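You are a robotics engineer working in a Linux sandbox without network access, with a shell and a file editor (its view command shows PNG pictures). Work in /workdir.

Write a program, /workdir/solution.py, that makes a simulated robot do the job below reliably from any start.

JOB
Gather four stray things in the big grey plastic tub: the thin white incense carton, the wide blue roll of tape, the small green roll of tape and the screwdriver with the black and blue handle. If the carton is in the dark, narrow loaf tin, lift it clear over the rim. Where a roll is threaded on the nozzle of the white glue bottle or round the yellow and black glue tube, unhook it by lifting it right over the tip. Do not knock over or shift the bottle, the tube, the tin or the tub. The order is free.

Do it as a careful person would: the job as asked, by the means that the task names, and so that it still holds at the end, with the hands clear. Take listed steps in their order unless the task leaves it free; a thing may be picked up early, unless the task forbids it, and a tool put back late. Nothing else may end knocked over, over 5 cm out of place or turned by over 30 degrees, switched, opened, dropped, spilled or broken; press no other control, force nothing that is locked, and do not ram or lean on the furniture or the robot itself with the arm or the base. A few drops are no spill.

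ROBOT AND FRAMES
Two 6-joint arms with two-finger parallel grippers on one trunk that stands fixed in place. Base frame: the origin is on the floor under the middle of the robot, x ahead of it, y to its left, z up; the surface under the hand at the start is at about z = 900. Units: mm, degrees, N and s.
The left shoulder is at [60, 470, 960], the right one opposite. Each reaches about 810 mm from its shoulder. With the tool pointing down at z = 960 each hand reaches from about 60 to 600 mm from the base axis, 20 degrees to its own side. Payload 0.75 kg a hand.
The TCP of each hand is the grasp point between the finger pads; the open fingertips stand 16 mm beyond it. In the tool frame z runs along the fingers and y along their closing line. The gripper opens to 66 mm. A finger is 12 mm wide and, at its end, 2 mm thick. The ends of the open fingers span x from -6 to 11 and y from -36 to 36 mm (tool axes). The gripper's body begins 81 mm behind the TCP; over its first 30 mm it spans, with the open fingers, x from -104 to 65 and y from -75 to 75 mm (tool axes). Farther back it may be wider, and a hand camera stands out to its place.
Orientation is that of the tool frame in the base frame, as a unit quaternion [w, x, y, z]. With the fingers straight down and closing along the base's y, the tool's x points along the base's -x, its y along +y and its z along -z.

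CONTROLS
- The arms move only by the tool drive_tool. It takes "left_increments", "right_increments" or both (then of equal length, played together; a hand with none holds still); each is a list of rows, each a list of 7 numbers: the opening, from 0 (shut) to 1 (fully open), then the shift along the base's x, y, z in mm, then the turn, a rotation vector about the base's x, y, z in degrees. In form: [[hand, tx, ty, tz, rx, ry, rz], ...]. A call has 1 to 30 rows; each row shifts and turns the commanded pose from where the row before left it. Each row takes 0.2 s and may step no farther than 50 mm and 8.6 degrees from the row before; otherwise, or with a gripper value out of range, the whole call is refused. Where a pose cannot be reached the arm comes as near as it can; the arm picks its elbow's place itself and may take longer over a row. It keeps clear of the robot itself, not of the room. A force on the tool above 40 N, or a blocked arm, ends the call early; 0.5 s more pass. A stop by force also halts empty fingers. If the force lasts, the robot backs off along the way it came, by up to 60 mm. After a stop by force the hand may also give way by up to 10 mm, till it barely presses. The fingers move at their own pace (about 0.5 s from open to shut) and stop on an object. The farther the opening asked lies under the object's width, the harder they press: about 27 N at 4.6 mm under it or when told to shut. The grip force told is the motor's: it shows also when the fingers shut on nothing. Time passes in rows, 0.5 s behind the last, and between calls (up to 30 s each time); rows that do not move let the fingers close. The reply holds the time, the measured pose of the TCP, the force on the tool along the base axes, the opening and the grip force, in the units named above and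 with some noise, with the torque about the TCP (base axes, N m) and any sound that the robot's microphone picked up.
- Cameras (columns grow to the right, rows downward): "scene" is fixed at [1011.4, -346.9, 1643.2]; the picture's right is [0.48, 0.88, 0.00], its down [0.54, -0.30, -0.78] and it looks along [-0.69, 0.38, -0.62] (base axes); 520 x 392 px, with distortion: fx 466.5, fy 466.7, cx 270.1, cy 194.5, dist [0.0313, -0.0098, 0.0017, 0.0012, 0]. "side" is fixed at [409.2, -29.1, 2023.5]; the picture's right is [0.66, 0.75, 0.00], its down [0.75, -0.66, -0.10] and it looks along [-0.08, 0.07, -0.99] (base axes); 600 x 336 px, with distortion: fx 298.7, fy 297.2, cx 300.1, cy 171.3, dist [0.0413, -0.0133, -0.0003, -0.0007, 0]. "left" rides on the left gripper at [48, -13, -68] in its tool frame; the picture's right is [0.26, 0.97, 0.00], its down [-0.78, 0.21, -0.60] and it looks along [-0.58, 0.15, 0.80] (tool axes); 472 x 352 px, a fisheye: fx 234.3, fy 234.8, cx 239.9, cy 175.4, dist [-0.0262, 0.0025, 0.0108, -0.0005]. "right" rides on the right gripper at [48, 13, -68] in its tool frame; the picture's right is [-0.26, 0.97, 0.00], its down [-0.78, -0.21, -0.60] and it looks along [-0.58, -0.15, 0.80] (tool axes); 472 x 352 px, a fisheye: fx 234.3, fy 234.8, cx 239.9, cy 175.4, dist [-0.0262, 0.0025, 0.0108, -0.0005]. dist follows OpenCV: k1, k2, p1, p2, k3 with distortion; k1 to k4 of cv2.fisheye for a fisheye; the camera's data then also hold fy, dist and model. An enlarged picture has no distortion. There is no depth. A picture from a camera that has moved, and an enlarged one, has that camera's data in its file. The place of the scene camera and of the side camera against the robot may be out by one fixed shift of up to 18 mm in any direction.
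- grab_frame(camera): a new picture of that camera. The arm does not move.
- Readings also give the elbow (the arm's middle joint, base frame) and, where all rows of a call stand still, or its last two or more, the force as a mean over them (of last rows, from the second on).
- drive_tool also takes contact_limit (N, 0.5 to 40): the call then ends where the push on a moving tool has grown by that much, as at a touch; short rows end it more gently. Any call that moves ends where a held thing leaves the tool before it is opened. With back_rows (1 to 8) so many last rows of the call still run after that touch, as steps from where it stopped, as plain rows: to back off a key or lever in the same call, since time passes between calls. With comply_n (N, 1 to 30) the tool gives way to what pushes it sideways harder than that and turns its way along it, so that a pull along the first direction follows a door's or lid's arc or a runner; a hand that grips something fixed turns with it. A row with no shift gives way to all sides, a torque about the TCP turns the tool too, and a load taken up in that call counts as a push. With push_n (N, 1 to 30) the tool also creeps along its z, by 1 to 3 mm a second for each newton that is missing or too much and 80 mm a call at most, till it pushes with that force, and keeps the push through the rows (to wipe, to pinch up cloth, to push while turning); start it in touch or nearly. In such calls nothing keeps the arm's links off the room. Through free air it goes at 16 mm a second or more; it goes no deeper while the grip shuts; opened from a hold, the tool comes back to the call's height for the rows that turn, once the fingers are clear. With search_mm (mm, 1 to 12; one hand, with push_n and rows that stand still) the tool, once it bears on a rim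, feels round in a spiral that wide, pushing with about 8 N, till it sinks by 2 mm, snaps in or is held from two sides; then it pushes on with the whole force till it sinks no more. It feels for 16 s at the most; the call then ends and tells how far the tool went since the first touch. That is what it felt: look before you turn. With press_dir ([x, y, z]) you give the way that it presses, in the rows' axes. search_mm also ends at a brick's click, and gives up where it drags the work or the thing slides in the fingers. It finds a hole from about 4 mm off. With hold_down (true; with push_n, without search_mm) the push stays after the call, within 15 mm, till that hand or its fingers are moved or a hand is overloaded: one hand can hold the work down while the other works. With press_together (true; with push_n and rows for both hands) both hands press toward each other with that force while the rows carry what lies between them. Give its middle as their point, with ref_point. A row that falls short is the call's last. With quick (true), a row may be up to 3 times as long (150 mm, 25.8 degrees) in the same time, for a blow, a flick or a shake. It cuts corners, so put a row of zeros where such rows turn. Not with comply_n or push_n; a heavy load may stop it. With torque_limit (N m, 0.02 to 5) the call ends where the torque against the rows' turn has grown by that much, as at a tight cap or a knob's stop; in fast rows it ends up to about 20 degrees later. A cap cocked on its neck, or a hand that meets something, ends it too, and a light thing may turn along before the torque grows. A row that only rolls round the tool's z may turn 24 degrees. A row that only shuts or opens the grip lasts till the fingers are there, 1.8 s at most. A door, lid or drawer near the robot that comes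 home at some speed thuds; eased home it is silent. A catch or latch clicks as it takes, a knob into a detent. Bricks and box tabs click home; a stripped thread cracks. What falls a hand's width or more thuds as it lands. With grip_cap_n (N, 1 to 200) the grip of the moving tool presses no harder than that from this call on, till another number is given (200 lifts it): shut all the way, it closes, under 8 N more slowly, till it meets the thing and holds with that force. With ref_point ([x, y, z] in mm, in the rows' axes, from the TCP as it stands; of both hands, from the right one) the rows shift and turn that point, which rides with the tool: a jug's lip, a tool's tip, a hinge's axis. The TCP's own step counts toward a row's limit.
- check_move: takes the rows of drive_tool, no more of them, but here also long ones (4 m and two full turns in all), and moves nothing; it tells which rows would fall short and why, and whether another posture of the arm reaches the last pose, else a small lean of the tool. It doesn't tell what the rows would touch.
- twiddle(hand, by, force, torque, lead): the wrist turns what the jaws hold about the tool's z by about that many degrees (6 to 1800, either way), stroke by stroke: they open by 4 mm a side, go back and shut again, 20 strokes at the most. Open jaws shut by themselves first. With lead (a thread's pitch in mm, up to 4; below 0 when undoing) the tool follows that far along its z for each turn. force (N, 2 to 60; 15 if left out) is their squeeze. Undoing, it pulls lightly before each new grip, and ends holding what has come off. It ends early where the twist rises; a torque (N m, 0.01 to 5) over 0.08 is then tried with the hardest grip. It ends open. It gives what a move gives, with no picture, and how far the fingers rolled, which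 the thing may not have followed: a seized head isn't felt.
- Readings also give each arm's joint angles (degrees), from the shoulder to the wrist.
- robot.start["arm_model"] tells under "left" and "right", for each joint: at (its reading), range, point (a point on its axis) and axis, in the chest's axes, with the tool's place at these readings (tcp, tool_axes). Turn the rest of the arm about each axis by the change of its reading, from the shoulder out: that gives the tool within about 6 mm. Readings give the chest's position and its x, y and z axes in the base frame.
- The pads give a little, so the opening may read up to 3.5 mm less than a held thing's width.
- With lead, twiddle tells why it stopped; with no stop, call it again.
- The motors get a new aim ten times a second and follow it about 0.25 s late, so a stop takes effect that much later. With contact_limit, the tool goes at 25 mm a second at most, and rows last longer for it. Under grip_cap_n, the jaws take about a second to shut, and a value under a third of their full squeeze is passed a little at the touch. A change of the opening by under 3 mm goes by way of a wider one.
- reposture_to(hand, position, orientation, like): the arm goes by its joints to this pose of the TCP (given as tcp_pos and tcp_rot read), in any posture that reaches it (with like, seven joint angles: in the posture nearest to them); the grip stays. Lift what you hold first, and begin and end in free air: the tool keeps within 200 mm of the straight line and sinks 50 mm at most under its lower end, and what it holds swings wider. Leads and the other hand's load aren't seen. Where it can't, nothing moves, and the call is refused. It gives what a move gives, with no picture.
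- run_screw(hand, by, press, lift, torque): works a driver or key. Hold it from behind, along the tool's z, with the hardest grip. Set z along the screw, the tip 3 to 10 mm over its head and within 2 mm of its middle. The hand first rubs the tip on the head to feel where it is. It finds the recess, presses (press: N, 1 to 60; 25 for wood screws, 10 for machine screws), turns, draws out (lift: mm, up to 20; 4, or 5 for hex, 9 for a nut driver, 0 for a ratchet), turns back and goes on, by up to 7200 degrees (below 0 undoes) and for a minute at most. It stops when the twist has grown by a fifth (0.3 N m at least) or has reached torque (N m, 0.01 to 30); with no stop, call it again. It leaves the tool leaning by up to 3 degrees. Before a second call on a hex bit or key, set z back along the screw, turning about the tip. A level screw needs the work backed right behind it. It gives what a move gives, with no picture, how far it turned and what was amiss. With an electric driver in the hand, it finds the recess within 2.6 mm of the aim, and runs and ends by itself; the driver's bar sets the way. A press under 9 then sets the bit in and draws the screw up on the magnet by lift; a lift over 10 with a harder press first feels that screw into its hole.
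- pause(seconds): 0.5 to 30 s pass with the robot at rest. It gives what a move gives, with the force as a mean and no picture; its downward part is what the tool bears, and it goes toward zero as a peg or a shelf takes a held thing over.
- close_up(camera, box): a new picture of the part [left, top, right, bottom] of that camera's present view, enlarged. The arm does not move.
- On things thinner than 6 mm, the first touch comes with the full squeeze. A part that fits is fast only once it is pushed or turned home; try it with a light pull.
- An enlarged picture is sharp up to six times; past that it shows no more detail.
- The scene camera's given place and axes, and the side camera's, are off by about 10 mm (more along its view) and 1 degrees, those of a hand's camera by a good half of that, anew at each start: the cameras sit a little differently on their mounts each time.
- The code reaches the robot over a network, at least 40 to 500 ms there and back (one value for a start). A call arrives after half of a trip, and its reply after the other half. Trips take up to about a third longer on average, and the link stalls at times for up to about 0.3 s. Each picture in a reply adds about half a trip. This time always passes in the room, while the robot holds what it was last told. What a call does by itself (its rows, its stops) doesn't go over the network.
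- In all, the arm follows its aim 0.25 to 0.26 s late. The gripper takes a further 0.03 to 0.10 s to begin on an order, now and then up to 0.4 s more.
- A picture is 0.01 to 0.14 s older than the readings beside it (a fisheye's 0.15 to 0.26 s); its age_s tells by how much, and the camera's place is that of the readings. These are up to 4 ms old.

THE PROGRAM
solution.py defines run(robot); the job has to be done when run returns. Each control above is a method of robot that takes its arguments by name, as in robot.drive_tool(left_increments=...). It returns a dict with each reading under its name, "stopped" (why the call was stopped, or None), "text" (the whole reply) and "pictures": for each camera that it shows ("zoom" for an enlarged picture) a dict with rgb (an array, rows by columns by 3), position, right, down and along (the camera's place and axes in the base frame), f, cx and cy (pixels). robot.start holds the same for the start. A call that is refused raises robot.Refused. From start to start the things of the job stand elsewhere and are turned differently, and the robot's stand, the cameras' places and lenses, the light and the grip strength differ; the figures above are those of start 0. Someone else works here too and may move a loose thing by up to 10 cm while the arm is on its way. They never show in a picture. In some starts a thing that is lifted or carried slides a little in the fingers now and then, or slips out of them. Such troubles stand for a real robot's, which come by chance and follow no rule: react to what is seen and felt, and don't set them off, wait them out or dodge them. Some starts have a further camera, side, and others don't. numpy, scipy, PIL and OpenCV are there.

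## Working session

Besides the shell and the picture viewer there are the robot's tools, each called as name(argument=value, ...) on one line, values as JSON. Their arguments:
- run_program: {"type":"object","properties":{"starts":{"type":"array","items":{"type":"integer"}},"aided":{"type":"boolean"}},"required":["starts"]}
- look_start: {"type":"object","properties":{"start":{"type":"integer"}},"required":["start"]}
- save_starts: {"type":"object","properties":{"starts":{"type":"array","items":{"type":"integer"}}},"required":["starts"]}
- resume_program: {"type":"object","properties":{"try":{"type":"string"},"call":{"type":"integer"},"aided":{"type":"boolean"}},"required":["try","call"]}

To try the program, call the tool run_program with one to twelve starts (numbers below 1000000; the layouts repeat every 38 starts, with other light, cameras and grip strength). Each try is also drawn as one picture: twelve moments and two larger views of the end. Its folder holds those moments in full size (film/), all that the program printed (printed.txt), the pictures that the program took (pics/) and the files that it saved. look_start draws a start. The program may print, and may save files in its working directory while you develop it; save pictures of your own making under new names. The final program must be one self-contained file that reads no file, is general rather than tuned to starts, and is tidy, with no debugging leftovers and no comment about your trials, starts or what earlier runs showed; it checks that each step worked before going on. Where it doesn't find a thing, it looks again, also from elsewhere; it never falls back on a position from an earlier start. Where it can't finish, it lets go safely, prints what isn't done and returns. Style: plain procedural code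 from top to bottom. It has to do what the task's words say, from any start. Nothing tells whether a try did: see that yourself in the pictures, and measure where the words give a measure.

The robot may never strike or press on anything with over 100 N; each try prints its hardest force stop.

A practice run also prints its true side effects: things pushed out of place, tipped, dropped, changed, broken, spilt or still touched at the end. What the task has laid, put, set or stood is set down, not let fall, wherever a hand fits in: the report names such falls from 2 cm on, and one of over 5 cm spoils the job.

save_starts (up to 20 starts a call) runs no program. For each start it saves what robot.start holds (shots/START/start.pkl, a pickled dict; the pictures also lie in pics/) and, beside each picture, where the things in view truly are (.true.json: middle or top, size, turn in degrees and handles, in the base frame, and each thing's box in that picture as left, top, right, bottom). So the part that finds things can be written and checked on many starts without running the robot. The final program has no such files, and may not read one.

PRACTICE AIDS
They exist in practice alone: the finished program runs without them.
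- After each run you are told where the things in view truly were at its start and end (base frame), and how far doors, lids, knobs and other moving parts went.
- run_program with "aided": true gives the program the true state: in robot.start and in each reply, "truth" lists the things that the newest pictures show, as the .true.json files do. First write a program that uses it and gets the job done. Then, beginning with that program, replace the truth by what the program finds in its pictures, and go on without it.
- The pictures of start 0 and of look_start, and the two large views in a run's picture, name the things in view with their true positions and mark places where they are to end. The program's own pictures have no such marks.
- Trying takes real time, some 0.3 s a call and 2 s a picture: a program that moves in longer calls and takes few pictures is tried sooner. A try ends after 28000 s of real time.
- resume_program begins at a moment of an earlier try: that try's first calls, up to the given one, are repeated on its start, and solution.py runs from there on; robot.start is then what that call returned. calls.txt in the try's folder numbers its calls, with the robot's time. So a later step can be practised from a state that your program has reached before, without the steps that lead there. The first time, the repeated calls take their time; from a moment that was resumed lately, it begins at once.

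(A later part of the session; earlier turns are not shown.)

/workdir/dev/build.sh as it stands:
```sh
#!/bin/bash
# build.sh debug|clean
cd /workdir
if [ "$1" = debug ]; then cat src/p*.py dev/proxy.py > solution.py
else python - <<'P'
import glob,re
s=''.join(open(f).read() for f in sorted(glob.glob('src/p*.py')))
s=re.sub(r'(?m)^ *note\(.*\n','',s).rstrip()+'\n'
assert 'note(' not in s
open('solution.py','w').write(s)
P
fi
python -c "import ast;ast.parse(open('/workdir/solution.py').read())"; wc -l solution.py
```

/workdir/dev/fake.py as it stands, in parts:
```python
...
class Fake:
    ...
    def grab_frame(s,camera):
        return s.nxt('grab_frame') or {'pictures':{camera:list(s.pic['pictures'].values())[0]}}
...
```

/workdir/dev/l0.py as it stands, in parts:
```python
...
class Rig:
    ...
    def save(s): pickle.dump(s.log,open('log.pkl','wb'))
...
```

run_program(starts=[86,87,88,89,90,91,92,93,94,95,96,97], aided=false)

```text
start 86: the program ran to its end; ended at 360 s after 210 calls; force stops 0; side effects: none; picture: runs/024_start86/film.png
truly, at the start (base frame, mm): incense box middle [399.0, 195.0, 911.0], turned -90.0 degrees; scrap tub middle [430.0, -50.0, 945.0], turned -90.0 degrees; insulating tape middle [513.0, -296.0, 1030.0], turned -178.0 degrees; masking tape middle [390.0, -307.0, 912.0], turned -90.0 degrees; bit screwdriver middle [622.0, 403.0, 914.0], turned 108.0 degrees; contact glue tube middle [380.0, -290.0, 975.0], turned -90.0 degrees; glue bottle middle [513.0, -296.0, 987.0], turned -179.0 degrees; loaf tin middle [415.0, 195.0, 935.0], turned 0.0 degrees; 13 amp fuse middle [577.0, -162.0, 903.0], turned -10.0 degrees
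truly, at the end (base frame, mm): incense box middle [449.0, -16.0, 911.0], turned -114.0 degrees; scrap tub middle [430.0, -50.0, 945.0], turned -90.0 degrees; insulating tape middle [471.0, 37.0, 913.0], turned -144.0 degrees; masking tape middle [474.0, -115.0, 916.0], turned 131.0 degrees; bit screwdriver middle [373.0, -95.0, 918.0], turned -19.0 degrees; contact glue tube middle [380.0, -290.0, 975.0], turned -90.0 degrees; glue bottle middle [513.0, -296.0, 987.0], turned -179.0 degrees; loaf tin middle [415.0, 195.0, 935.0], turned 0.0 degrees; support batten middle [605.0, -630.0, 922.0], turned -90.0 degrees
truly, parts that move: driver trigger slides from 0 (shut) to 8 (open) mm: -0 at the start, -0 to -0 on the way, -0 at the end; direction switch slides from -4 (shut) to 4 (open) mm: -0 at the start, -0 to -0 on the way, -0 at the end; driver chuck turns from 0 (shut) to 360 (open) degrees: -0 at the start, -0 to -0 on the way, -0 at the end; meter dial turns from 0 (shut) to 165 (open) degrees: 0 at the start, 0 to 0 on the way, 0 at the end; top tool drawer slides from 0 (shut) to 420 (open) mm: 0 at the start, 0 to 0 on the way, 0 at the end; second tool drawer slides from 0 (shut) to 420 (open) mm: 0 at the start, 0 to 0 on the way, 0 at the end
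blue roll: set down in the tub
screwdriver: set down in the tub
carton: set down in the tub
green roll: set down in the tub
All four things are in the tub.

start 87: the program ran to its end; ended at 360 s after 216 calls; force stops 0; side effects: none; picture: runs/024_start87/film.png
truly, at the start (base frame, mm): incense box middle [461.0, 147.0, 911.0], turned 80.0 degrees; scrap tub middle [480.0, -100.0, 945.0], turned -90.0 degrees; insulating tape middle [555.0, -371.0, 1030.0], turned -94.0 degrees; masking tape middle [440.0, -357.0, 912.0], turned -90.0 degrees; bit screwdriver middle [672.0, 353.0, 914.0], turned 108.0 degrees; contact glue tube middle [430.0, -340.0, 975.0], turned -90.0 degrees; glue bottle middle [555.0, -371.0, 987.0], turned -94.0 degrees; loaf tin middle [445.0, 150.0, 935.0], turned 170.0 degrees
truly, at the end (base frame, mm): incense box middle [504.0, -68.0, 911.0], turned 66.0 degrees; scrap tub middle [480.0, -100.0, 945.0], turned -90.0 degrees; insulating tape middle [543.0, -15.0, 913.0], turned -58.0 degrees; masking tape middle [523.0, -171.0, 916.0], turned 147.0 degrees; bit screwdriver middle [442.0, -148.0, 918.0], turned -6.0 degrees; contact glue tube middle [430.0, -340.0, 975.0], turned -90.0 degrees; glue bottle middle [555.0, -371.0, 987.0], turned -94.0 degrees; loaf tin middle [445.0, 150.0, 935.0], turned 170.0 degrees
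truly, parts that move: top tool drawer slides from 0 (shut) to 420 (open) mm: 0 at the start, 0 to 0 on the way, 0 at the end; driver trigger slides from 0 (shut) to 8 (open) mm: -0 at the start, -0 to -0 on the way, -0 at the end; direction switch slides from -4 (shut) to 4 (open) mm: -0 at the start, -0 to -0 on the way, -0 at the end; meter dial turns from 0 (shut) to 165 (open) degrees: 0 at the start, 0 to 0 on the way, 0 at the end; second tool drawer slides from 0 (shut) to 420 (open) mm: 0 at the start, 0 to 0 on the way, 0 at the end; battery release button turns from 0 (shut) to 14 (open) degrees: -0 at the start, -0 to -0 on the way, -0 at the end
blue roll: set down in the tub
screwdriver: set down in the tub
carton: set down in the tub
green roll: set down in the tub
All four things are in the tub.

start 88: the program ran to its end; ended at 503 s after 275 calls; force stops 0; side effects: none; picture: runs/024_start88/film.png
truly, at the start (base frame, mm): incense box middle [449.0, 145.0, 911.0], turned -90.0 degrees; scrap tub middle [480.0, -100.0, 945.0], turned -90.0 degrees; insulating tape middle [567.0, -407.0, 1030.0], turned -102.0 degrees; masking tape middle [440.0, -357.0, 912.0], turned -90.0 degrees; bit screwdriver middle [672.0, 353.0, 914.0], turned 108.0 degrees; contact glue tube middle [430.0, -340.0, 975.0], turned -90.0 degrees; glue bottle middle [567.0, -407.0, 987.0], turned -103.0 degrees; loaf tin middle [465.0, 145.0, 935.0], turned 0.0 degrees
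truly, at the end (base frame, mm): incense box middle [463.0, -76.0, 911.0], turned -150.0 degrees; scrap tub middle [480.0, -100.0, 945.0], turned -90.0 degrees; insulating tape middle [543.0, -13.0, 913.0], turned -63.0 degrees; masking tape middle [437.0, -171.0, 916.0], turned 170.0 degrees; bit screwdriver middle [534.0, -116.0, 919.0], turned 28.0 degrees; contact glue tube middle [430.0, -340.0, 975.0], turned -90.0 degrees; glue bottle middle [566.0, -407.0, 988.0], turned -103.0 degrees; loaf tin middle [465.0, 145.0, 935.0], turned 0.0 degrees
truly, parts that move: top tool drawer slides from 0 (shut) to 420 (open) mm: 0 at the start, 0 to 0 on the way, 0 at the end; direction switch slides from -4 (shut) to 4 (open) mm: -0 at the start, -0 to -0 on the way, -0 at the end; driver trigger slides from 0 (shut) to 8 (open) mm: -0 at the start, -0 to -0 on the way, -0 at the end; meter dial turns from 0 (shut) to 165 (open) degrees: 0 at the start, 0 to 0 on the way, 0 at the end; second tool drawer slides from 0 (shut) to 420 (open) mm: 0 at the start, 0 to 0 on the way, 0 at the end
blue roll: it is not where it was
blue roll: set down in the tub
screwdriver: set down in the tub
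carton: set down in the tub
green roll: set down in the tub
All four things are in the tub.

start 89: the program ran to its end; ended at 470 s after 276 calls; force stops 0; side effects: none; picture: runs/024_start89/film.png
truly, at the start (base frame, mm): incense box middle [399.0, 145.0, 911.0], turned -90.0 degrees; scrap tub middle [430.0, -100.0, 945.0], turned -90.0 degrees; insulating tape middle [503.0, -415.0, 1030.0], turned -85.0 degrees; masking tape middle [390.0, -357.0, 912.0], turned -90.0 degrees; bit screwdriver middle [622.0, 353.0, 914.0], turned 108.0 degrees; contact glue tube middle [380.0, -340.0, 975.0], turned -90.0 degrees; glue bottle middle [503.0, -415.0, 987.0], turned -85.0 degrees; loaf tin middle [415.0, 145.0, 935.0], turned 0.0 degrees; 13 amp fuse middle [577.0, -212.0, 903.0], turned -10.0 degrees
truly, at the end (base frame, mm): incense box middle [434.0, -86.0, 911.0], turned -149.0 degrees; scrap tub middle [430.0, -100.0, 945.0], turned -90.0 degrees; insulating tape middle [449.0, -4.0, 913.0], turned -31.0 degrees; masking tape middle [385.0, -161.0, 916.0], turned 130.0 degrees; bit screwdriver middle [500.0, -122.0, 919.0], turned 17.0 degrees; contact glue tube middle [380.0, -340.0, 975.0], turned -90.0 degrees; glue bottle middle [503.0, -415.0, 987.0], turned -85.0 degrees; loaf tin middle [415.0, 145.0, 935.0], turned 0.0 degrees; flat bit middle [597.0, -453.0, 903.0], turned -50.0 degrees
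truly, parts that move: driver trigger slides from 0 (shut) to 8 (open) mm: -0 at the start, -0 to -0 on the way, -0 at the end; driver chuck turns from 0 (shut) to 360 (open) degrees: -0 at the start, -0 to -0 on the way, -0 at the end; direction switch slides from -4 (shut) to 4 (open) mm: -0 at the start, -0 to -0 on the way, -0 at the end; meter dial turns from 0 (shut) to 165 (open) degrees: 0 at the start, 0 to 0 on the way, 0 at the end; top tool drawer slides from 0 (shut) to 420 (open) mm: 0 at the start, 0 to 0 on the way, 0 at the end; second tool drawer slides from 0 (shut) to 420 (open) mm: 0 at the start, 0 to 0 on the way, 0 at the end
blue roll: it is not where it was
blue roll: set down in the tub
screwdriver: set down in the tub
carton: set down in the tub
green roll: set down in the tub
All four things are in the tub.

start 90: the program ran to its end; ended at 429 s after 214 calls; force stops 0; side effects: none; picture: runs/024_start90/film.png
truly, at the start (base frame, mm): incense box middle [399.0, 195.0, 911.0], turned -90.0 degrees; scrap tub middle [430.0, -50.0, 945.0], turned -90.0 degrees; insulating tape middle [509.0, -249.0, 1030.0], turned -174.0 degrees; masking tape middle [390.0, -307.0, 912.0], turned -90.0 degrees; bit screwdriver middle [622.0, 403.0, 914.0], turned 108.0 degrees; contact glue tube middle [380.0, -290.0, 975.0], turned -90.0 degrees; glue bottle middle [509.0, -249.0, 987.0], turned -174.0 degrees; loaf tin middle [415.0, 195.0, 935.0], turned 0.0 degrees; 13 amp fuse middle [577.0, -162.0, 903.0], turned -10.0 degrees
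truly, at the end (base frame, mm): incense box middle [450.0, -13.0, 911.0], turned -114.0 degrees; scrap tub middle [430.0, -50.0, 945.0], turned -90.0 degrees; insulating tape middle [465.0, 36.0, 913.0], turned -148.0 degrees; masking tape middle [476.0, -115.0, 916.0], turned 127.0 degrees; bit screwdriver middle [372.0, -94.0, 918.0], turned -19.0 degrees; contact glue tube middle [380.0, -290.0, 975.0], turned -90.0 degrees; glue bottle middle [509.0, -249.0, 987.0], turned -174.0 degrees; loaf tin middle [415.0, 195.0, 935.0], turned 0.0 degrees; support batten middle [605.0, -630.0, 922.0], turned -90.0 degrees
truly, parts that move: driver trigger slides from 0 (shut) to 8 (open) mm: -0 at the start, -0 to -0 on the way, -0 at the end; direction switch slides from -4 (shut) to 4 (open) mm: -0 at the start, -0 to -0 on the way, -0 at the end; driver chuck turns from 0 (shut) to 360 (open) degrees: -0 at the start, -0 to -0 on the way, -0 at the end; meter dial turns from 0 (shut) to 165 (open) degrees: 0 at the start, 0 to 0 on the way, 0 at the end; top tool drawer slides from 0 (shut) to 420 (open) mm: 0 at the start, 0 to 0 on the way, 0 at the end; second tool drawer slides from 0 (shut) to 420 (open) mm: 0 at the start, 0 to 0 on the way, 0 at the end
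blue roll: set down in the tub
screwdriver: set down in the tub
carton: set down in the tub
green roll: set down in the tub
All four things are in the tub.

start 91: the program ran to its end; ended at 543 s after 272 calls; force stops 0; side effects: none; picture: runs/024_start91/film.png
truly, at the start (base frame, mm): incense box middle [399.0, 195.0, 911.0], turned -90.0 degrees; scrap tub middle [430.0, -50.0, 945.0], turned -90.0 degrees; insulating tape middle [508.0, -329.0, 1030.0], turned -1.0 degrees; masking tape middle [390.0, -307.0, 912.0], turned -90.0 degrees; bit screwdriver middle [622.0, 403.0, 914.0], turned 108.0 degrees; contact glue tube middle [380.0, -290.0, 975.0], turned -90.0 degrees; glue bottle middle [508.0, -329.0, 987.0], turned -1.0 degrees; loaf tin middle [415.0, 195.0, 935.0], turned 0.0 degrees; flat bit middle [597.0, -403.0, 903.0], turned -50.0 degrees; support batten middle [605.0, -630.0, 922.0], turned -90.0 degrees
truly, at the end (base frame, mm): incense box middle [449.0, 1.0, 911.0], turned 43.0 degrees; scrap tub middle [431.0, -50.0, 945.0], turned -90.0 degrees; insulating tape middle [498.0, 36.0, 913.0], turned 19.0 degrees; masking tape middle [439.0, -113.0, 916.0], turned 118.0 degrees; bit screwdriver middle [365.0, -50.0, 919.0], turned -18.0 degrees; contact glue tube middle [380.0, -290.0, 975.0], turned -90.0 degrees; glue bottle middle [508.0, -329.0, 987.0], turned -1.0 degrees; loaf tin middle [415.0, 195.0, 935.0], turned 0.0 degrees; flat bit middle [597.0, -403.0, 903.0], turned -50.0 degrees; support batten middle [605.0, -630.0, 922.0], turned -90.0 degrees
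truly, parts that move: direction switch slides from -4 (shut) to 4 (open) mm: -0 at the start, -0 to -0 on the way, -0 at the end; driver trigger slides from 0 (shut) to 8 (open) mm: -0 at the start, -0 to -0 on the way, -0 at the end; driver chuck turns from 0 (shut) to 360 (open) degrees: -0 at the start, -0 to -0 on the way, -0 at the end; meter dial turns from 0 (shut) to 165 (open) degrees: 0 at the start, 0 to 0 on the way, 0 at the end; top tool drawer slides from 0 (shut) to 420 (open) mm: 0 at the start, 0 to 0 on the way, 0 at the end
blue roll: set down in the tub
screwdriver: set down in the tub
carton: the fingers did not get round it
carton: set down in the tub
green roll: set down in the tub
All four things are in the tub.

start 92: the program ran to its end; ended at 400 s after 212 calls; force stops 0; side effects: none; picture: runs/024_start92/film.png
truly, at the start (base frame, mm): incense box middle [349.0, 145.0, 911.0], turned -90.0 degrees; scrap tub middle [355.0, -100.0, 945.0], turned -88.0 degrees; insulating tape middle [437.0, -386.0, 1030.0], turned 95.0 degrees; masking tape middle [340.0, -357.0, 912.0], turned -90.0 degrees; bit screwdriver middle [572.0, 353.0, 914.0], turned 108.0 degrees; contact glue tube middle [330.0, -340.0, 975.0], turned -90.0 degrees; glue bottle middle [437.0, -386.0, 987.0], turned 95.0 degrees; loaf tin middle [365.0, 145.0, 935.0], turned 0.0 degrees; small heating element middle [655.0, 515.0, 934.0], turned 80.0 degrees
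truly, at the end (base frame, mm): incense box middle [390.0, -66.0, 911.0], turned -137.0 degrees; scrap tub middle [355.0, -100.0, 945.0], turned -88.0 degrees; insulating tape middle [424.0, -10.0, 913.0], turned 129.0 degrees; masking tape middle [359.0, -163.0, 916.0], turned 79.0 degrees; bit screwdriver middle [289.0, -102.0, 918.0], turned -18.0 degrees; contact glue tube middle [330.0, -340.0, 975.0], turned -90.0 degrees; glue bottle middle [437.0, -386.0, 987.0], turned 95.0 degrees; loaf tin middle [365.0, 145.0, 935.0], turned 0.0 degrees; cross bit middle [263.0, -185.0, 916.0], turned -18.0 degrees; support batten middle [555.0, -680.0, 922.0], turned -90.0 degrees; small heating element middle [655.0, 515.0, 934.0], turned 80.0 degrees
truly, parts that move: direction switch slides from -4 (shut) to 4 (open) mm: -0 at the start, -0 to -0 on the way, -0 at the end; driver trigger slides from 0 (shut) to 8 (open) mm: -0 at the start, -0 to -0 on the way, -0 at the end; driver chuck turns from 0 (shut) to 360 (open) degrees: -0 at the start, -0 to -0 on the way, -0 at the end; meter dial turns from 0 (shut) to 165 (open) degrees: 0 at the start, 0 to 0 on the way, 0 at the end; top tool drawer slides from 0 (shut) to 420 (open) mm: 0 at the start, 0 to 0 on the way, 0 at the end
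blue roll: set down in the tub
screwdriver: set down in the tub
carton: set down in the tub
green roll: set down in the tub
All four things are in the tub.

start 93: the program ran to its end; ended at 358 s after 210 calls; force stops 0; side effects: none; picture: runs/024_start93/film.png
truly, at the start (base frame, mm): incense box middle [349.0, 195.0, 911.0], turned -90.0 degrees; scrap tub middle [353.0, -80.0, 945.0], turned 86.0 degrees; insulating tape middle [458.0, -298.0, 1030.0], turned 143.0 degrees; masking tape middle [340.0, -307.0, 912.0], turned -90.0 degrees; bit screwdriver middle [572.0, 403.0, 914.0], turned 108.0 degrees; contact glue tube middle [330.0, -290.0, 975.0], turned -90.0 degrees; glue bottle middle [458.0, -298.0, 987.0], turned 143.0 degrees; loaf tin middle [365.0, 195.0, 935.0], turned 0.0 degrees; 13 amp fuse middle [527.0, -162.0, 903.0], turned -10.0 degrees; small heating element middle [655.0, 565.0, 934.0], turned 80.0 degrees
truly, at the end (base frame, mm): incense box middle [323.0, -23.0, 911.0], turned 134.0 degrees; scrap tub middle [353.0, -80.0, 945.0], turned 86.0 degrees; insulating tape middle [429.0, -35.0, 913.0], turned 141.0 degrees; masking tape middle [311.0, -150.0, 916.0], turned 39.0 degrees; bit screwdriver middle [403.0, -115.0, 918.0], turned 24.0 degrees; contact glue tube middle [330.0, -290.0, 975.0], turned -90.0 degrees; glue bottle middle [458.0, -298.0, 987.0], turned 143.0 degrees; loaf tin middle [365.0, 195.0, 935.0], turned 0.0 degrees; support batten middle [555.0, -630.0, 922.0], turned -90.0 degrees; small heating element middle [655.0, 565.0, 934.0], turned 80.0 degrees; impact driver middle [740.0, 384.0, 1039.0], turned -67.0 degrees
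truly, parts that move: driver trigger slides from 0 (shut) to 8 (open) mm: -0 at the start, -0 to -0 on the way, -0 at the end; driver chuck turns from 0 (shut) to 360 (open) degrees: -0 at the start, -0 to -0 on the way, -0 at the end; direction switch slides from -4 (shut) to 4 (open) mm: -0 at the start, -0 to -0 on the way, -0 at the end; meter dial turns from 0 (shut) to 165 (open) degrees: 0 at the start, 0 to 0 on the way, 0 at the end
blue roll: set down in the tub
screwdriver: set down in the tub
carton: set down in the tub
green roll: set down in the tub
All four things are in the tub.

start 94: the program ran to its end; ended at 442 s after 272 calls; force stops 0; side effects: none; picture: runs/024_start94/film.png
truly, at the start (base frame, mm): incense box middle [432.0, 249.0, 911.0], turned -87.0 degrees; scrap tub middle [480.0, 0.0, 945.0], turned -90.0 degrees; insulating tape middle [568.0, -237.0, 1030.0], turned -74.0 degrees; masking tape middle [440.0, -257.0, 912.0], turned -90.0 degrees; bit screwdriver middle [672.0, 453.0, 914.0], turned 108.0 degrees; contact glue tube middle [430.0, -240.0, 975.0], turned -90.0 degrees; glue bottle middle [568.0, -237.0, 987.0], turned -75.0 degrees; loaf tin middle [448.0, 250.0, 935.0], turned 3.0 degrees; support batten middle [655.0, -580.0, 922.0], turned -90.0 degrees
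truly, at the end (base frame, mm): incense box middle [485.0, 24.0, 911.0], turned -91.0 degrees; scrap tub middle [480.0, 0.0, 945.0], turned -90.0 degrees; insulating tape middle [432.0, -29.0, 913.0], turned 22.0 degrees; masking tape middle [539.0, -55.0, 916.0], turned 151.0 degrees; bit screwdriver middle [471.0, 81.0, 919.0], turned 101.0 degrees; contact glue tube middle [430.0, -240.0, 975.0], turned -90.0 degrees; glue bottle middle [568.0, -237.0, 987.0], turned -75.0 degrees; loaf tin middle [448.0, 250.0, 935.0], turned 3.0 degrees
truly, parts that move: direction switch slides from -4 (shut) to 4 (open) mm: -0 at the start, -0 to -0 on the way, -0 at the end; driver trigger slides from 0 (shut) to 8 (open) mm: -0 at the start, -0 to -0 on the way, -0 at the end; meter dial turns from 0 (shut) to 165 (open) degrees: 0 at the start, 0 to 0 on the way, 0 at the end; driver chuck turns from 0 (shut) to 360 (open) degrees: -0 at the start, -0 to -0 on the way, -0 at the end; top tool drawer slides from 0 (shut) to 420 (open) mm: 0 at the start, 0 to 0 on the way, 0 at the end; second tool drawer slides from 0 (shut) to 420 (open) mm: 0 at the start, 0 to 0 on the way, 0 at the end
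blue roll: set down in the tub
screwdriver: set down in the tub
carton: the fingers did not get round it
carton: set down in the tub
green roll: set down in the tub
All four things are in the tub.

start 95: the program ran to its end; ended at 460 s after 269 calls; force stops 0; side effects: none; picture: runs/024_start95/film.png
truly, at the start (base frame, mm): incense box middle [399.0, 195.0, 911.0], turned -90.0 degrees; scrap tub middle [430.0, -50.0, 945.0], turned -90.0 degrees; insulating tape middle [509.0, -248.0, 1030.0], turned 161.0 degrees; masking tape middle [390.0, -307.0, 912.0], turned -90.0 degrees; bit screwdriver middle [622.0, 403.0, 914.0], turned 108.0 degrees; contact glue tube middle [380.0, -290.0, 975.0], turned -90.0 degrees; glue bottle middle [509.0, -248.0, 987.0], turned 161.0 degrees; loaf tin middle [415.0, 195.0, 935.0], turned 0.0 degrees
truly, at the end (base frame, mm): incense box middle [409.0, 49.0, 911.0], turned 90.0 degrees; scrap tub middle [430.0, -50.0, 945.0], turned -90.0 degrees; insulating tape middle [406.0, -14.0, 913.0], turned -135.0 degrees; masking tape middle [388.0, -112.0, 916.0], turned -38.0 degrees; bit screwdriver middle [498.0, -78.0, 918.0], turned 17.0 degrees; contact glue tube middle [380.0, -290.0, 975.0], turned -90.0 degrees; glue bottle middle [509.0, -248.0, 987.0], turned 161.0 degrees; loaf tin middle [415.0, 195.0, 935.0], turned 0.0 degrees; support batten middle [605.0, -630.0, 922.0], turned -90.0 degrees
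truly, parts that move: direction switch slides from -4 (shut) to 4 (open) mm: -0 at the start, -0 to -0 on the way, -0 at the end; driver trigger slides from 0 (shut) to 8 (open) mm: -0 at the start, -0 to -0 on the way, -0 at the end; driver chuck turns from 0 (shut) to 360 (open) degrees: -0 at the start, -0 to -0 on the way, -0 at the end; meter dial turns from 0 (shut) to 165 (open) degrees: 0 at the start, 0 to 0 on the way, 0 at the end; top tool drawer slides from 0 (shut) to 420 (open) mm: 0 at the start, 0 to 0 on the way, 0 at the end; second tool drawer slides from 0 (shut) to 420 (open) mm: 0 at the start, 0 to 0 on the way, 0 at the end; battery release button turns from 0 (shut) to 14 (open) degrees: -0 at the start, -0 to -0 on the way, -0 at the end
blue roll: set down in the tub
screwdriver: set down in the tub
carton: it is not where it was
carton: set down in the tub
green roll: set down in the tub
All four things are in the tub.

start 96: the program ran to its end; ended at 592 s after 334 calls; force stops 0; side effects: none; picture: runs/024_start96/film.png
truly, at the start (base frame, mm): incense box middle [399.0, 195.0, 911.0], turned -90.0 degrees; scrap tub middle [430.0, -50.0, 945.0], turned -90.0 degrees; insulating tape middle [494.0, -323.0, 1030.0], turned 6.0 degrees; masking tape middle [390.0, -307.0, 912.0], turned -90.0 degrees; bit screwdriver middle [622.0, 403.0, 914.0], turned 108.0 degrees; contact glue tube middle [380.0, -290.0, 975.0], turned -90.0 degrees; glue bottle middle [494.0, -323.0, 987.0], turned 6.0 degrees; loaf tin middle [415.0, 195.0, 935.0], turned 0.0 degrees; 13 amp fuse middle [577.0, -162.0, 903.0], turned -10.0 degrees
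truly, at the end (base frame, mm): incense box middle [368.0, -5.0, 911.0], turned -19.0 degrees; scrap tub middle [430.0, -50.0, 945.0], turned -90.0 degrees; insulating tape middle [504.0, 31.0, 913.0], turned 21.0 degrees; masking tape middle [418.0, -111.0, 916.0], turned 161.0 degrees; bit screwdriver middle [475.0, -45.0, 918.0], turned 29.0 degrees; contact glue tube middle [380.0, -290.0, 975.0], turned -90.0 degrees; glue bottle middle [494.0, -323.0, 987.0], turned 6.0 degrees; loaf tin middle [415.0, 195.0, 935.0], turned 0.0 degrees; flat bit middle [597.0, -403.0, 903.0], turned -50.0 degrees; support batten middle [605.0, -630.0, 922.0], turned -90.0 degrees
truly, parts that move: driver trigger slides from 0 (shut) to 8 (open) mm: -0 at the start, -0 to -0 on the way, -0 at the end; driver chuck turns from 0 (shut) to 360 (open) degrees: -0 at the start, -0 to -0 on the way, -0 at the end; direction switch slides from -4 (shut) to 4 (open) mm: -0 at the start, -0 to -0 on the way, -0 at the end; meter dial turns from 0 (shut) to 165 (open) degrees: 0 at the start, 0 to 0 on the way, 0 at the end; top tool drawer slides from 0 (shut) to 420 (open) mm: 0 at the start, 0 to 0 on the way, 0 at the end; second tool drawer slides from 0 (shut) to 420 (open) mm: 0 at the start, 0 to 0 on the way, 0 at the end
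blue roll: it slipped out of the fingers
blue roll: set down in the tub
screwdriver: set down in the tub
carton: it is not where it was
carton: set down in the tub
green roll: set down in the tub
All four things are in the tub.

start 97: the program ran to its end; ended at 380 s after 216 calls; force stops 0; side effects: none; picture: runs/024_start97/film.png
truly, at the start (base frame, mm): incense box middle [349.0, 145.0, 911.0], turned -90.0 degrees; scrap tub middle [380.0, -100.0, 945.0], turned -90.0 degrees; insulating tape middle [437.0, -344.0, 1030.0], turned 92.0 degrees; masking tape middle [340.0, -357.0, 912.0], turned -90.0 degrees; bit screwdriver middle [572.0, 353.0, 914.0], turned 108.0 degrees; contact glue tube middle [330.0, -340.0, 975.0], turned -90.0 degrees; glue bottle middle [437.0, -344.0, 987.0], turned 92.0 degrees; loaf tin middle [365.0, 145.0, 935.0], turned 0.0 degrees; 13 amp fuse middle [527.0, -212.0, 903.0], turned -10.0 degrees; small heating element middle [655.0, 515.0, 934.0], turned 80.0 degrees
truly, at the end (base frame, mm): incense box middle [326.0, -77.0, 911.0], turned 151.0 degrees; scrap tub middle [380.0, -100.0, 945.0], turned -90.0 degrees; insulating tape middle [454.0, -28.0, 913.0], turned 106.0 degrees; masking tape middle [363.0, -171.0, 916.0], turned 23.0 degrees; bit screwdriver middle [430.0, -117.0, 919.0], turned 29.0 degrees; contact glue tube middle [330.0, -340.0, 975.0], turned -90.0 degrees; glue bottle middle [437.0, -344.0, 987.0], turned 92.0 degrees; loaf tin middle [365.0, 145.0, 935.0], turned 0.0 degrees; support batten middle [555.0, -680.0, 922.0], turned -90.0 degrees; small heating element middle [655.0, 515.0, 934.0], turned 80.0 degrees; 13 amp fuse middle [527.0, -212.0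, 903.0], turned -10.0 degrees
truly, parts that move: direction switch slides from -4 (shut) to 4 (open) mm: -0 at the start, -0 to -0 on the way, -0 at the end; driver trigger slides from 0 (shut) to 8 (open) mm: -0 at the start, -0 to -0 on the way, -0 at the end; driver chuck turns from 0 (shut) to 360 (open) degrees: -0 at the start, -0 to -0 on the way, -0 at the end; meter dial turns from 0 (shut) to 165 (open) degrees: 0 at the start, 0 to 0 on the way, 0 at the end; top tool drawer slides from 0 (shut) to 420 (open) mm: 0 at the start, 0 to 0 on the way, 0 at the end; battery release button turns from 0 (shut) to 14 (open) degrees: -0 at the start, -0 to -0 on the way, -0 at the end
blue roll: set down in the tub
screwdriver: set down in the tub
carton: set down in the tub
green roll: set down in the tub
All four things are in the tub.
```

```bash
cd /workdir; for s in 91 94; do echo == $s; sed -n 105,128p runs/024_start$s/calls.txt | cut -c1-160 | tr '\n' ';'; echo; ls runs/024_start$s/pics | grep png | sed -n 38,52p | tr '\n' ' '; echo; done; cat runs/024_start91/pics/$(ls runs/024_start91/pics | grep json | sed -n 48p)
```

```text
== 91
105 230.4 s drive_tool;106 234.9 s drive_tool;107 243.1 s reposture_to;108 247.2 s drive_tool;109 247.5 s grab_frame;110 250.2 s drive_tool;111 250.6 s grab_frame;112 253.2 s drive_tool;113 254.5 s drive_tool;114 257.0 s drive_tool;115 259.1 s drive_tool;116 261.5 s drive_tool;117 265.4 s drive_tool;118 266.5 s reposture_to;119 267.6 s reposture_to;120 272.1 s drive_tool;121 272.4 s grab_frame;122 272.9 s grab_frame;123 276.9 s drive_tool;124 277.3 s grab_frame;125 277.8 s grab_frame;126 280.4 s drive_tool;127 280.8 s grab_frame;128 281.3 s grab_frame;
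069_right.png 074_right.png 078_right.png 082_right.png 093_right.png 100_left.png 102_left.png 110_left.png 114_left.png 117_left.png 128_left.png 134_left.png 136_left.png 148_left.png 149_right.png 
== 94
105 197.4 s drive_tool;106 204.8 s reposture_to;107 207.2 s drive_tool;108 207.3 s grab_frame;109 209.5 s drive_tool;110 209.6 s grab_frame;111 211.6 s drive_tool;112 212.8 s drive_tool;113 213.9 s drive_tool;114 214.9 s drive_tool;115 216.9 s drive_tool;116 218.6 s drive_tool;117 220.8 s drive_tool;118 223.4 s drive_tool;119 224.2 s reposture_to;120 225.0 s reposture_to;121 229.2 s drive_tool;122 229.2 s grab_frame;123 229.3 s grab_frame;124 232.9 s drive_tool;125 232.9 s grab_frame;126 233.0 s grab_frame;127 235.3 s drive_tool;128 235.4 s grab_frame;
067_right.png 072_right.png 076_right.png 080_right.png 091_right.png 097_left.png 100_left.png 108_left.png 111_left.png 114_left.png 124_left.png 130_left.png 132_left.png 146_left.png 147_right.png 
{"position": [386.6, 52.5, 1027.7], "right": [0.9921, -0.1112, -0.0579], "down": [-0.0092, -0.5251, 0.851], "along": [-0.125, -0.8437, -0.522], "f": 234.3, "cx": 239.9, "cy": 175.4, "fy": 234.8, "dist": [-0.0262, 0.0025, 0.0108, -0.0005], "model": "fisheye", "age_s": 0.22}
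```

```bash
cd /workdir && python - <<'P'
from PIL import Image
rows=[('024_start91',['128_left','134_left']),('024_start94',['124_left','130_left'])]
import os
for r,_ in rows: print(r,[f for f in sorted(os.listdir(f'runs/{r}/pics')) if f.endswith('png')][44:54])
im=Image.new('RGB',(472*2,352*2))
for i,(r,fs) in enumerate([('024_start91',['134_left','136_left']),('024_start94',['130_left','132_left'])]):
    for j,f in enumerate(fs): im.paste(Image.open(f'runs/{r}/pics/{f}.png'),(472*j,352*i))
im.save('view/carton_abort.png')
P
cp solution.py /tmp/final_023.py; dev/build.sh debug; cp solution.py dev/sol_025.py
```

```text
024_start91 ['110_left.png', '114_left.png', '117_left.png', '128_left.png', '134_left.png', '136_left.png', '148_left.png', '149_right.png', '151_left.png', '152_right.png']
024_start94 ['108_left.png', '111_left.png', '114_left.png', '124_left.png', '130_left.png', '132_left.png', '146_left.png', '147_right.png', '149_left.png', '150_right.png']
1468 solution.py
```

View /workdir/view/carton_abort.png

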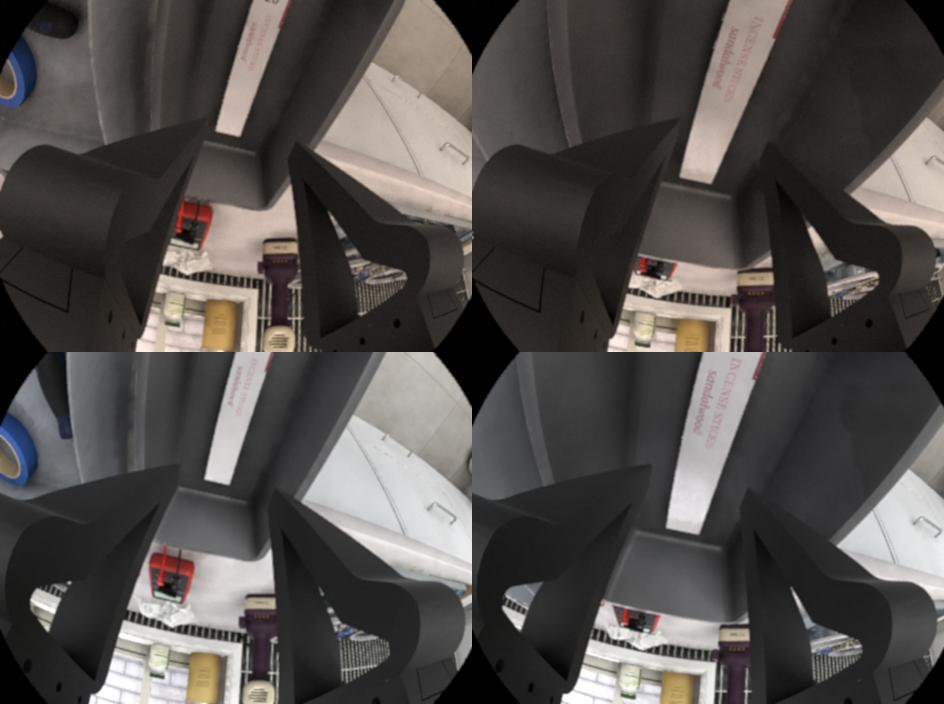

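run_program(starts=[91,94,79,85], aided=true)

```text
start 91: the program ran to its end; ended at 532 s after 266 calls; force stops 0; side effects: none; picture: runs/025_start91/film.png
truly, at the start (base frame, mm): incense box middle [399.0, 195.0, 911.0], turned -90.0 degrees; scrap tub middle [430.0, -50.0, 945.0], turned -90.0 degrees; insulating tape middle [508.0, -329.0, 1030.0], turned -1.0 degrees; masking tape middle [390.0, -307.0, 912.0], turned -90.0 degrees; bit screwdriver middle [622.0, 403.0, 914.0], turned 108.0 degrees; contact glue tube middle [380.0, -290.0, 975.0], turned -90.0 degrees; glue bottle middle [508.0, -329.0, 987.0], turned -1.0 degrees; loaf tin middle [415.0, 195.0, 935.0], turned 0.0 degrees; flat bit middle [597.0, -403.0, 903.0], turned -50.0 degrees; support batten middle [605.0, -630.0, 922.0], turned -90.0 degrees
truly, at the end (base frame, mm): incense box middle [467.0, -9.0, 911.0], turned 42.0 degrees; scrap tub middle [430.0, -50.0, 945.0], turned -90.0 degrees; insulating tape middle [493.0, 46.0, 913.0], turned 31.0 degrees; masking tape middle [440.0, -112.0, 916.0], turned 127.0 degrees; bit screwdriver middle [370.0, -51.0, 919.0], turned -18.0 degrees; contact glue tube middle [380.0, -290.0, 975.0], turned -90.0 degrees; glue bottle middle [508.0, -329.0, 987.0], turned -1.0 degrees; loaf tin middle [415.0, 195.0, 935.0], turned 0.0 degrees; flat bit middle [597.0, -403.0, 903.0], turned -50.0 degrees; support batten middle [605.0, -630.0, 922.0], turned -90.0 degrees
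truly, parts that move: direction switch slides from -4 (shut) to 4 (open) mm: -0 at the start, -0 to -0 on the way, -0 at the end; driver trigger slides from 0 (shut) to 8 (open) mm: -0 at the start, -0 to -0 on the way, -0 at the end; driver chuck turns from 0 (shut) to 360 (open) degrees: -0 at the start, -0 to -0 on the way, -0 at the end; meter dial turns from 0 (shut) to 165 (open) degrees: 0 at the start, 0 to 0 on the way, 0 at the end; top tool drawer slides from 0 (shut) to 420 (open) mm: 0 at the start, 0 to 0 on the way, 0 at the end
blue roll: set down in the tub
screwdriver: set down in the tub
carton: it is not where it was
carton: set down in the tub
green roll: set down in the tub
All four things are in the tub.

start 94: the program ran to its end; ended at 443 s after 270 calls; force stops 0; side effects: none; picture: runs/025_start94/film.png
truly, at the start (base frame, mm): incense box middle [432.0, 249.0, 911.0], turned -87.0 degrees; scrap tub middle [480.0, 0.0, 945.0], turned -90.0 degrees; insulating tape middle [568.0, -237.0, 1030.0], turned -74.0 degrees; masking tape middle [440.0, -257.0, 912.0], turned -90.0 degrees; bit screwdriver middle [672.0, 453.0, 914.0], turned 108.0 degrees; contact glue tube middle [430.0, -240.0, 975.0], turned -90.0 degrees; glue bottle middle [568.0, -237.0, 987.0], turned -75.0 degrees; loaf tin middle [448.0, 250.0, 935.0], turned 3.0 degrees; support batten middle [655.0, -580.0, 922.0], turned -90.0 degrees
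truly, at the end (base frame, mm): incense box middle [463.0, 33.0, 911.0], turned -90.0 degrees; scrap tub middle [480.0, 0.0, 945.0], turned -90.0 degrees; insulating tape middle [423.0, -28.0, 913.0], turned 37.0 degrees; masking tape middle [518.0, -60.0, 916.0], turned -102.0 degrees; bit screwdriver middle [456.0, 83.0, 919.0], turned 89.0 degrees; contact glue tube middle [430.0, -240.0, 975.0], turned -90.0 degrees; glue bottle middle [568.0, -237.0, 987.0], turned -75.0 degrees; loaf tin middle [448.0, 250.0, 935.0], turned 3.0 degrees
truly, parts that move: driver trigger slides from 0 (shut) to 8 (open) mm: -0 at the start, -0 to -0 on the way, -0 at the end; direction switch slides from -4 (shut) to 4 (open) mm: -0 at the start, -0 to -0 on the way, -0 at the end; meter dial turns from 0 (shut) to 165 (open) degrees: 0 at the start, 0 to 0 on the way, 0 at the end; driver chuck turns from 0 (shut) to 360 (open) degrees: -0 at the start, -0 to -0 on the way, -0 at the end; top tool drawer slides from 0 (shut) to 420 (open) mm: 0 at the start, 0 to 0 on the way, 0 at the end; second tool drawer slides from 0 (shut) to 420 (open) mm: 0 at the start, 0 to 0 on the way, 0 at the end
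blue roll: it is not where it was
blue roll: set down in the tub
screwdriver: set down in the tub
carton: set down in the tub
green roll: set down in the tub
All four things are in the tub.

start 79: the program ran to its end; ended at 590 s after 333 calls; force stops 0; side effects: none; picture: runs/025_start79/film.png
truly, at the start (base frame, mm): incense box middle [349.0, 195.0, 911.0], turned -90.0 degrees; scrap tub middle [380.0, -50.0, 945.0], turned -90.0 degrees; insulating tape middle [459.0, -341.0, 1030.0], turned -124.0 degrees; masking tape middle [340.0, -307.0, 912.0], turned -90.0 degrees; bit screwdriver middle [572.0, 403.0, 914.0], turned 108.0 degrees; contact glue tube middle [330.0, -290.0, 975.0], turned -90.0 degrees; glue bottle middle [459.0, -341.0, 987.0], turned -124.0 degrees; loaf tin middle [365.0, 195.0, 935.0], turned 0.0 degrees; 13 amp fuse middle [527.0, -162.0, 903.0], turned -10.0 degrees; small heating element middle [655.0, 565.0, 934.0], turned 80.0 degrees
truly, at the end (base frame, mm): incense box middle [342.0, -10.0, 911.0], turned 150.0 degrees; scrap tub middle [379.0, -51.0, 945.0], turned -90.0 degrees; insulating tape middle [450.0, 30.0, 913.0], turned -103.0 degrees; masking tape middle [373.0, -115.0, 916.0], turned 105.0 degrees; bit screwdriver middle [435.0, -59.0, 919.0], turned 30.0 degrees; contact glue tube middle [330.0, -290.0, 975.0], turned -90.0 degrees; glue bottle middle [459.0, -341.0, 987.0], turned -124.0 degrees; loaf tin middle [365.0, 195.0, 935.0], turned 0.0 degrees; flat bit middle [547.0, -403.0, 903.0], turned -50.0 degrees; support batten middle [555.0, -630.0, 922.0], turned -90.0 degrees; small heating element middle [655.0, 565.0, 934.0], turned 80.0 degrees
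truly, parts that move: direction switch slides from -4 (shut) to 4 (open) mm: -0 at the start, -0 to -0 on the way, -0 at the end; driver trigger slides from 0 (shut) to 8 (open) mm: -0 at the start, -0 to -0 on the way, -0 at the end; driver chuck turns from 0 (shut) to 360 (open) degrees: -0 at the start, -0 to -0 on the way, -0 at the end; meter dial turns from 0 (shut) to 165 (open) degrees: 0 at the start, 0 to 0 on the way, 0 at the end; top tool drawer slides from 0 (shut) to 420 (open) mm: 0 at the start, 0 to 0 on the way, 0 at the end; battery release button turns from 0 (shut) to 14 (open) degrees: -0 at the start, -0 to -0 on the way, -0 at the end
blue roll: set down in the tub
screwdriver: set down in the tub
carton: it is not where it was
carton: it slipped out of the fingers
carton: set down in the tub
green roll: set down in the tub
All four things are in the tub.

start 85: the program ran to its end; ended at 441 s after 211 calls; force stops 0; side effects: none; picture: runs/025_start85/film.png
truly, at the start (base frame, mm): incense box middle [449.0, 195.0, 911.0], turned -90.0 degrees; scrap tub middle [480.0, -50.0, 945.0], turned -90.0 degrees; insulating tape middle [542.0, -278.0, 1030.0], turned 92.0 degrees; masking tape middle [440.0, -307.0, 912.0], turned -90.0 degrees; bit screwdriver middle [672.0, 403.0, 914.0], turned 108.0 degrees; contact glue tube middle [430.0, -290.0, 975.0], turned -90.0 degrees; glue bottle middle [542.0, -278.0, 987.0], turned 91.0 degrees; loaf tin middle [465.0, 195.0, 935.0], turned 0.0 degrees
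truly, at the end (base frame, mm): incense box middle [433.0, -33.0, 911.0], turned 163.0 degrees; scrap tub middle [480.0, -50.0, 945.0], turned -90.0 degrees; insulating tape middle [455.0, -149.0, 913.0], turned -25.0 degrees; masking tape middle [537.0, 19.0, 916.0], turned -133.0 degrees; bit screwdriver middle [518.0, -114.0, 918.0], turned 53.0 degrees; contact glue tube middle [430.0, -290.0, 975.0], turned -90.0 degrees; glue bottle middle [542.0, -278.0, 987.0], turned 91.0 degrees; loaf tin middle [465.0, 195.0, 935.0], turned 0.0 degrees
truly, parts that move: direction switch slides from -4 (shut) to 4 (open) mm: -0 at the start, -0 to -0 on the way, -0 at the end; driver trigger slides from 0 (shut) to 8 (open) mm: -0 at the start, -0 to -0 on the way, -0 at the end; driver chuck turns from 0 (shut) to 360 (open) degrees: -0 at the start, -0 to -0 on the way, -0 at the end; meter dial turns from 0 (shut) to 165 (open) degrees: 0 at the start, 0 to 0 on the way, 0 at the end; top tool drawer slides from 0 (shut) to 420 (open) mm: 0 at the start, 0 to 0 on the way, 0 at the end; battery release button turns from 0 (shut) to 14 (open) degrees: -0 at the start, -0 to -0 on the way, -0 at the end; second tool drawer slides from 0 (shut) to 420 (open) mm: 0 at the start, 0 to 0 on the way, 0 at the end
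blue roll: set down in the tub
screwdriver: set down in the tub
carton: set down in the tub
green roll: set down in the tub
All four things are in the tub.
```

```bash
cd /workdir && cat > solution.py <<'P'
def run(robot):
    s = robot.start
    print({k: s[k] for k in s if k.startswith('left_') or k in ('stopped', 'time')})
    r = robot.grab_frame(camera='left')
    print([(t['name'], t.get('middle'), t.get('turn')) for t in r.get('truth', []) if t['name'] in ('incense box', 'loaf tin')])
P
echo ok
```

```text
ok
```

resume_program(try="024_start91", call=114, aided=true)

```text
start 91: the program ran to its end; ended at 258 s after 1 calls; force stops 0; side effects: incense is still touched; picture: runs/026_start91/film.png
truly, at the start (base frame, mm): incense box middle [399.0, 195.0, 911.0], turned -90.0 degrees; scrap tub middle [430.0, -50.0, 945.0], turned -90.0 degrees; insulating tape middle [508.0, -329.0, 1030.0], turned -1.0 degrees; masking tape middle [390.0, -307.0, 912.0], turned -90.0 degrees; bit screwdriver middle [622.0, 403.0, 914.0], turned 108.0 degrees; contact glue tube middle [380.0, -290.0, 975.0], turned -90.0 degrees; glue bottle middle [508.0, -329.0, 987.0], turned -1.0 degrees; loaf tin middle [415.0, 195.0, 935.0], turned 0.0 degrees; flat bit middle [597.0, -403.0, 903.0], turned -50.0 degrees; support batten middle [605.0, -630.0, 922.0], turned -90.0 degrees
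truly, at the end (base frame, mm): incense box middle [424.0, 176.0, 911.0], turned -92.0 degrees; scrap tub middle [431.0, -50.0, 945.0], turned -90.0 degrees; insulating tape middle [508.0, -329.0, 1030.0], turned -1.0 degrees; masking tape middle [439.0, -113.0, 916.0], turned 118.0 degrees; bit screwdriver middle [365.0, -49.0, 918.0], turned -18.0 degrees; contact glue tube middle [380.0, -290.0, 975.0], turned -90.0 degrees; glue bottle middle [508.0, -329.0, 987.0], turned -1.0 degrees; loaf tin middle [415.0, 195.0, 935.0], turned 0.0 degrees; black lead plug middle [673.0, 182.0, 943.0], turned -90.0 degrees; red lead plug middle [673.0, 158.0, 943.0], turned -90.0 degrees; black test lead middle [657.0, 52.0, 905.0]; top tool drawer middle [529.0, -41.0, 756.0], slid to 0.0 (shut 0.0, open 420.0); red test lead middle [692.0, 52.0, 905.0]; meter dial middle [728.0, 170.0, 939.0], turned to 0.0 degrees (shut 0.0, open 165.0); multimeter middle [740.0, 170.0, 919.0], turned -90.0 degrees; red test probe middle [717.0, -60.0, 907.0], turned -90.0 degrees
truly, parts that move: direction switch slides from -4 (shut) to 4 (open) mm: -0 at the start, -0 to -0 on the way, -0 at the end; driver trigger slides from 0 (shut) to 8 (open) mm: -0 at the start, -0 to -0 on the way, -0 at the end; driver chuck turns from 0 (shut) to 360 (open) degrees: -0 at the start, -0 to -0 on the way, -0 at the end; meter dial turns from 0 (shut) to 165 (open) degrees: 0 at the start, 0 to 0 on the way, 0 at the end; top tool drawer slides from 0 (shut) to 420 (open) mm: 0 at the start, 0 to 0 on the way, 0 at the end
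{'stopped': None, 'time': 257.0, 'left_tcp_pos': [403.8, 189.6, 937.0], 'left_tcp_rot': [0.162, 0.036, 0.986, 0.013], 'left_force': [4.6, -3.3, 19.8], 'left_moment': [-0.07, 0.48, 0.05], 'left_gripper_width': 36.7, 'left_grip_force': 0.0, 'left_joint angles': [45.4, 12.1, 0.0, 100.4, -16.7, 55.9, 49.1], 'left_elbow': [145.1, 384.0, 1241.0]}
[('incense box', None, None), ('loaf tin', None, None)]
```

resume_program(try="024_start94", call=115, aided=true)

```text
start 94: the program ran to its end; ended at 217 s after 1 calls; force stops 0; side effects: incense is still touched; picture: runs/027_start94/film.png
truly, at the start (base frame, mm): incense box middle [432.0, 249.0, 911.0], turned -87.0 degrees; scrap tub middle [480.0, 0.0, 945.0], turned -90.0 degrees; insulating tape middle [568.0, -237.0, 1030.0], turned -74.0 degrees; masking tape middle [440.0, -257.0, 912.0], turned -90.0 degrees; bit screwdriver middle [672.0, 453.0, 914.0], turned 108.0 degrees; contact glue tube middle [430.0, -240.0, 975.0], turned -90.0 degrees; glue bottle middle [568.0, -237.0, 987.0], turned -75.0 degrees; loaf tin middle [448.0, 250.0, 935.0], turned 3.0 degrees; support batten middle [655.0, -580.0, 922.0], turned -90.0 degrees
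truly, at the end (base frame, mm): incense box middle [463.0, 238.0, 911.0], turned -88.0 degrees; scrap tub middle [480.0, 0.0, 945.0], turned -90.0 degrees; insulating tape middle [568.0, -237.0, 1030.0], turned -74.0 degrees; masking tape middle [539.0, -55.0, 916.0], turned 151.0 degrees; bit screwdriver middle [471.0, 81.0, 919.0], turned 101.0 degrees; contact glue tube middle [430.0, -240.0, 975.0], turned -90.0 degrees; glue bottle middle [568.0, -237.0, 987.0], turned -75.0 degrees; loaf tin middle [448.0, 250.0, 935.0], turned 3.0 degrees; black lead plug middle [723.0, 232.0, 943.0], turned -90.0 degrees; red lead plug middle [723.0, 208.0, 943.0], turned -90.0 degrees; black test lead middle [707.0, 102.0, 905.0]; top tool drawer middle [579.0, 9.0, 756.0], slid to 0.0 (shut 0.0, open 420.0); red test lead middle [742.0, 102.0, 905.0]; meter dial middle [778.0, 220.0, 939.0], turned to 0.0 degrees (shut 0.0, open 165.0); multimeter middle [790.0, 220.0, 919.0], turned -90.0 degrees; red test probe middle [767.0, -10.0, 907.0], turned -90.0 degrees
truly, parts that move: meter dial turns from 0 (shut) to 165 (open) degrees: 0 at the start, 0 to 0 on the way, 0 at the end; driver chuck turns from 0 (shut) to 360 (open) degrees: -0 at the start, -0 to -0 on the way, -0 at the end; top tool drawer slides from 0 (shut) to 420 (open) mm: 0 at the start, 0 to 0 on the way, 0 at the end; second tool drawer slides from 0 (shut) to 420 (open) mm: 0 at the start, 0 to 0 on the way, 0 at the end
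{'stopped': None, 'time': 216.9, 'left_tcp_pos': [431.8, 251.4, 934.4], 'left_tcp_rot': [0.122, -0.047, 0.991, -0.026], 'left_force': [0.9, -1.5, 18.6], 'left_moment': [-0.01, 0.54, -0.09], 'left_gripper_width': 37.3, 'left_grip_force': 0.0, 'left_joint angles': [33.1, 9.8, 0.0, 103.2, -7.0, 54.0, 42.0], 'left_elbow': [152.0, 409.9, 1245.0]}
[('incense box', None, None), ('loaf tin', None, None)]
```

```bash
cd /workdir && cp /tmp/final_023.py solution.py && md5sum solution.py; ls runs | tail -4
```

```text
c3eb6866ce55bb0d0d05d547499ee115  solution.py
025_start91
025_start94
026_start91
027_start94
```

```bash
cd /workdir && md5sum solution.py /tmp/final_023.py dev/sol_023.py; ls runs | tail -3
```

```text
c3eb6866ce55bb0d0d05d547499ee115  solution.py
c3eb6866ce55bb0d0d05d547499ee115  /tmp/final_023.py
c3eb6866ce55bb0d0d05d547499ee115  dev/sol_023.py
025_start94
026_start91
027_start94
```

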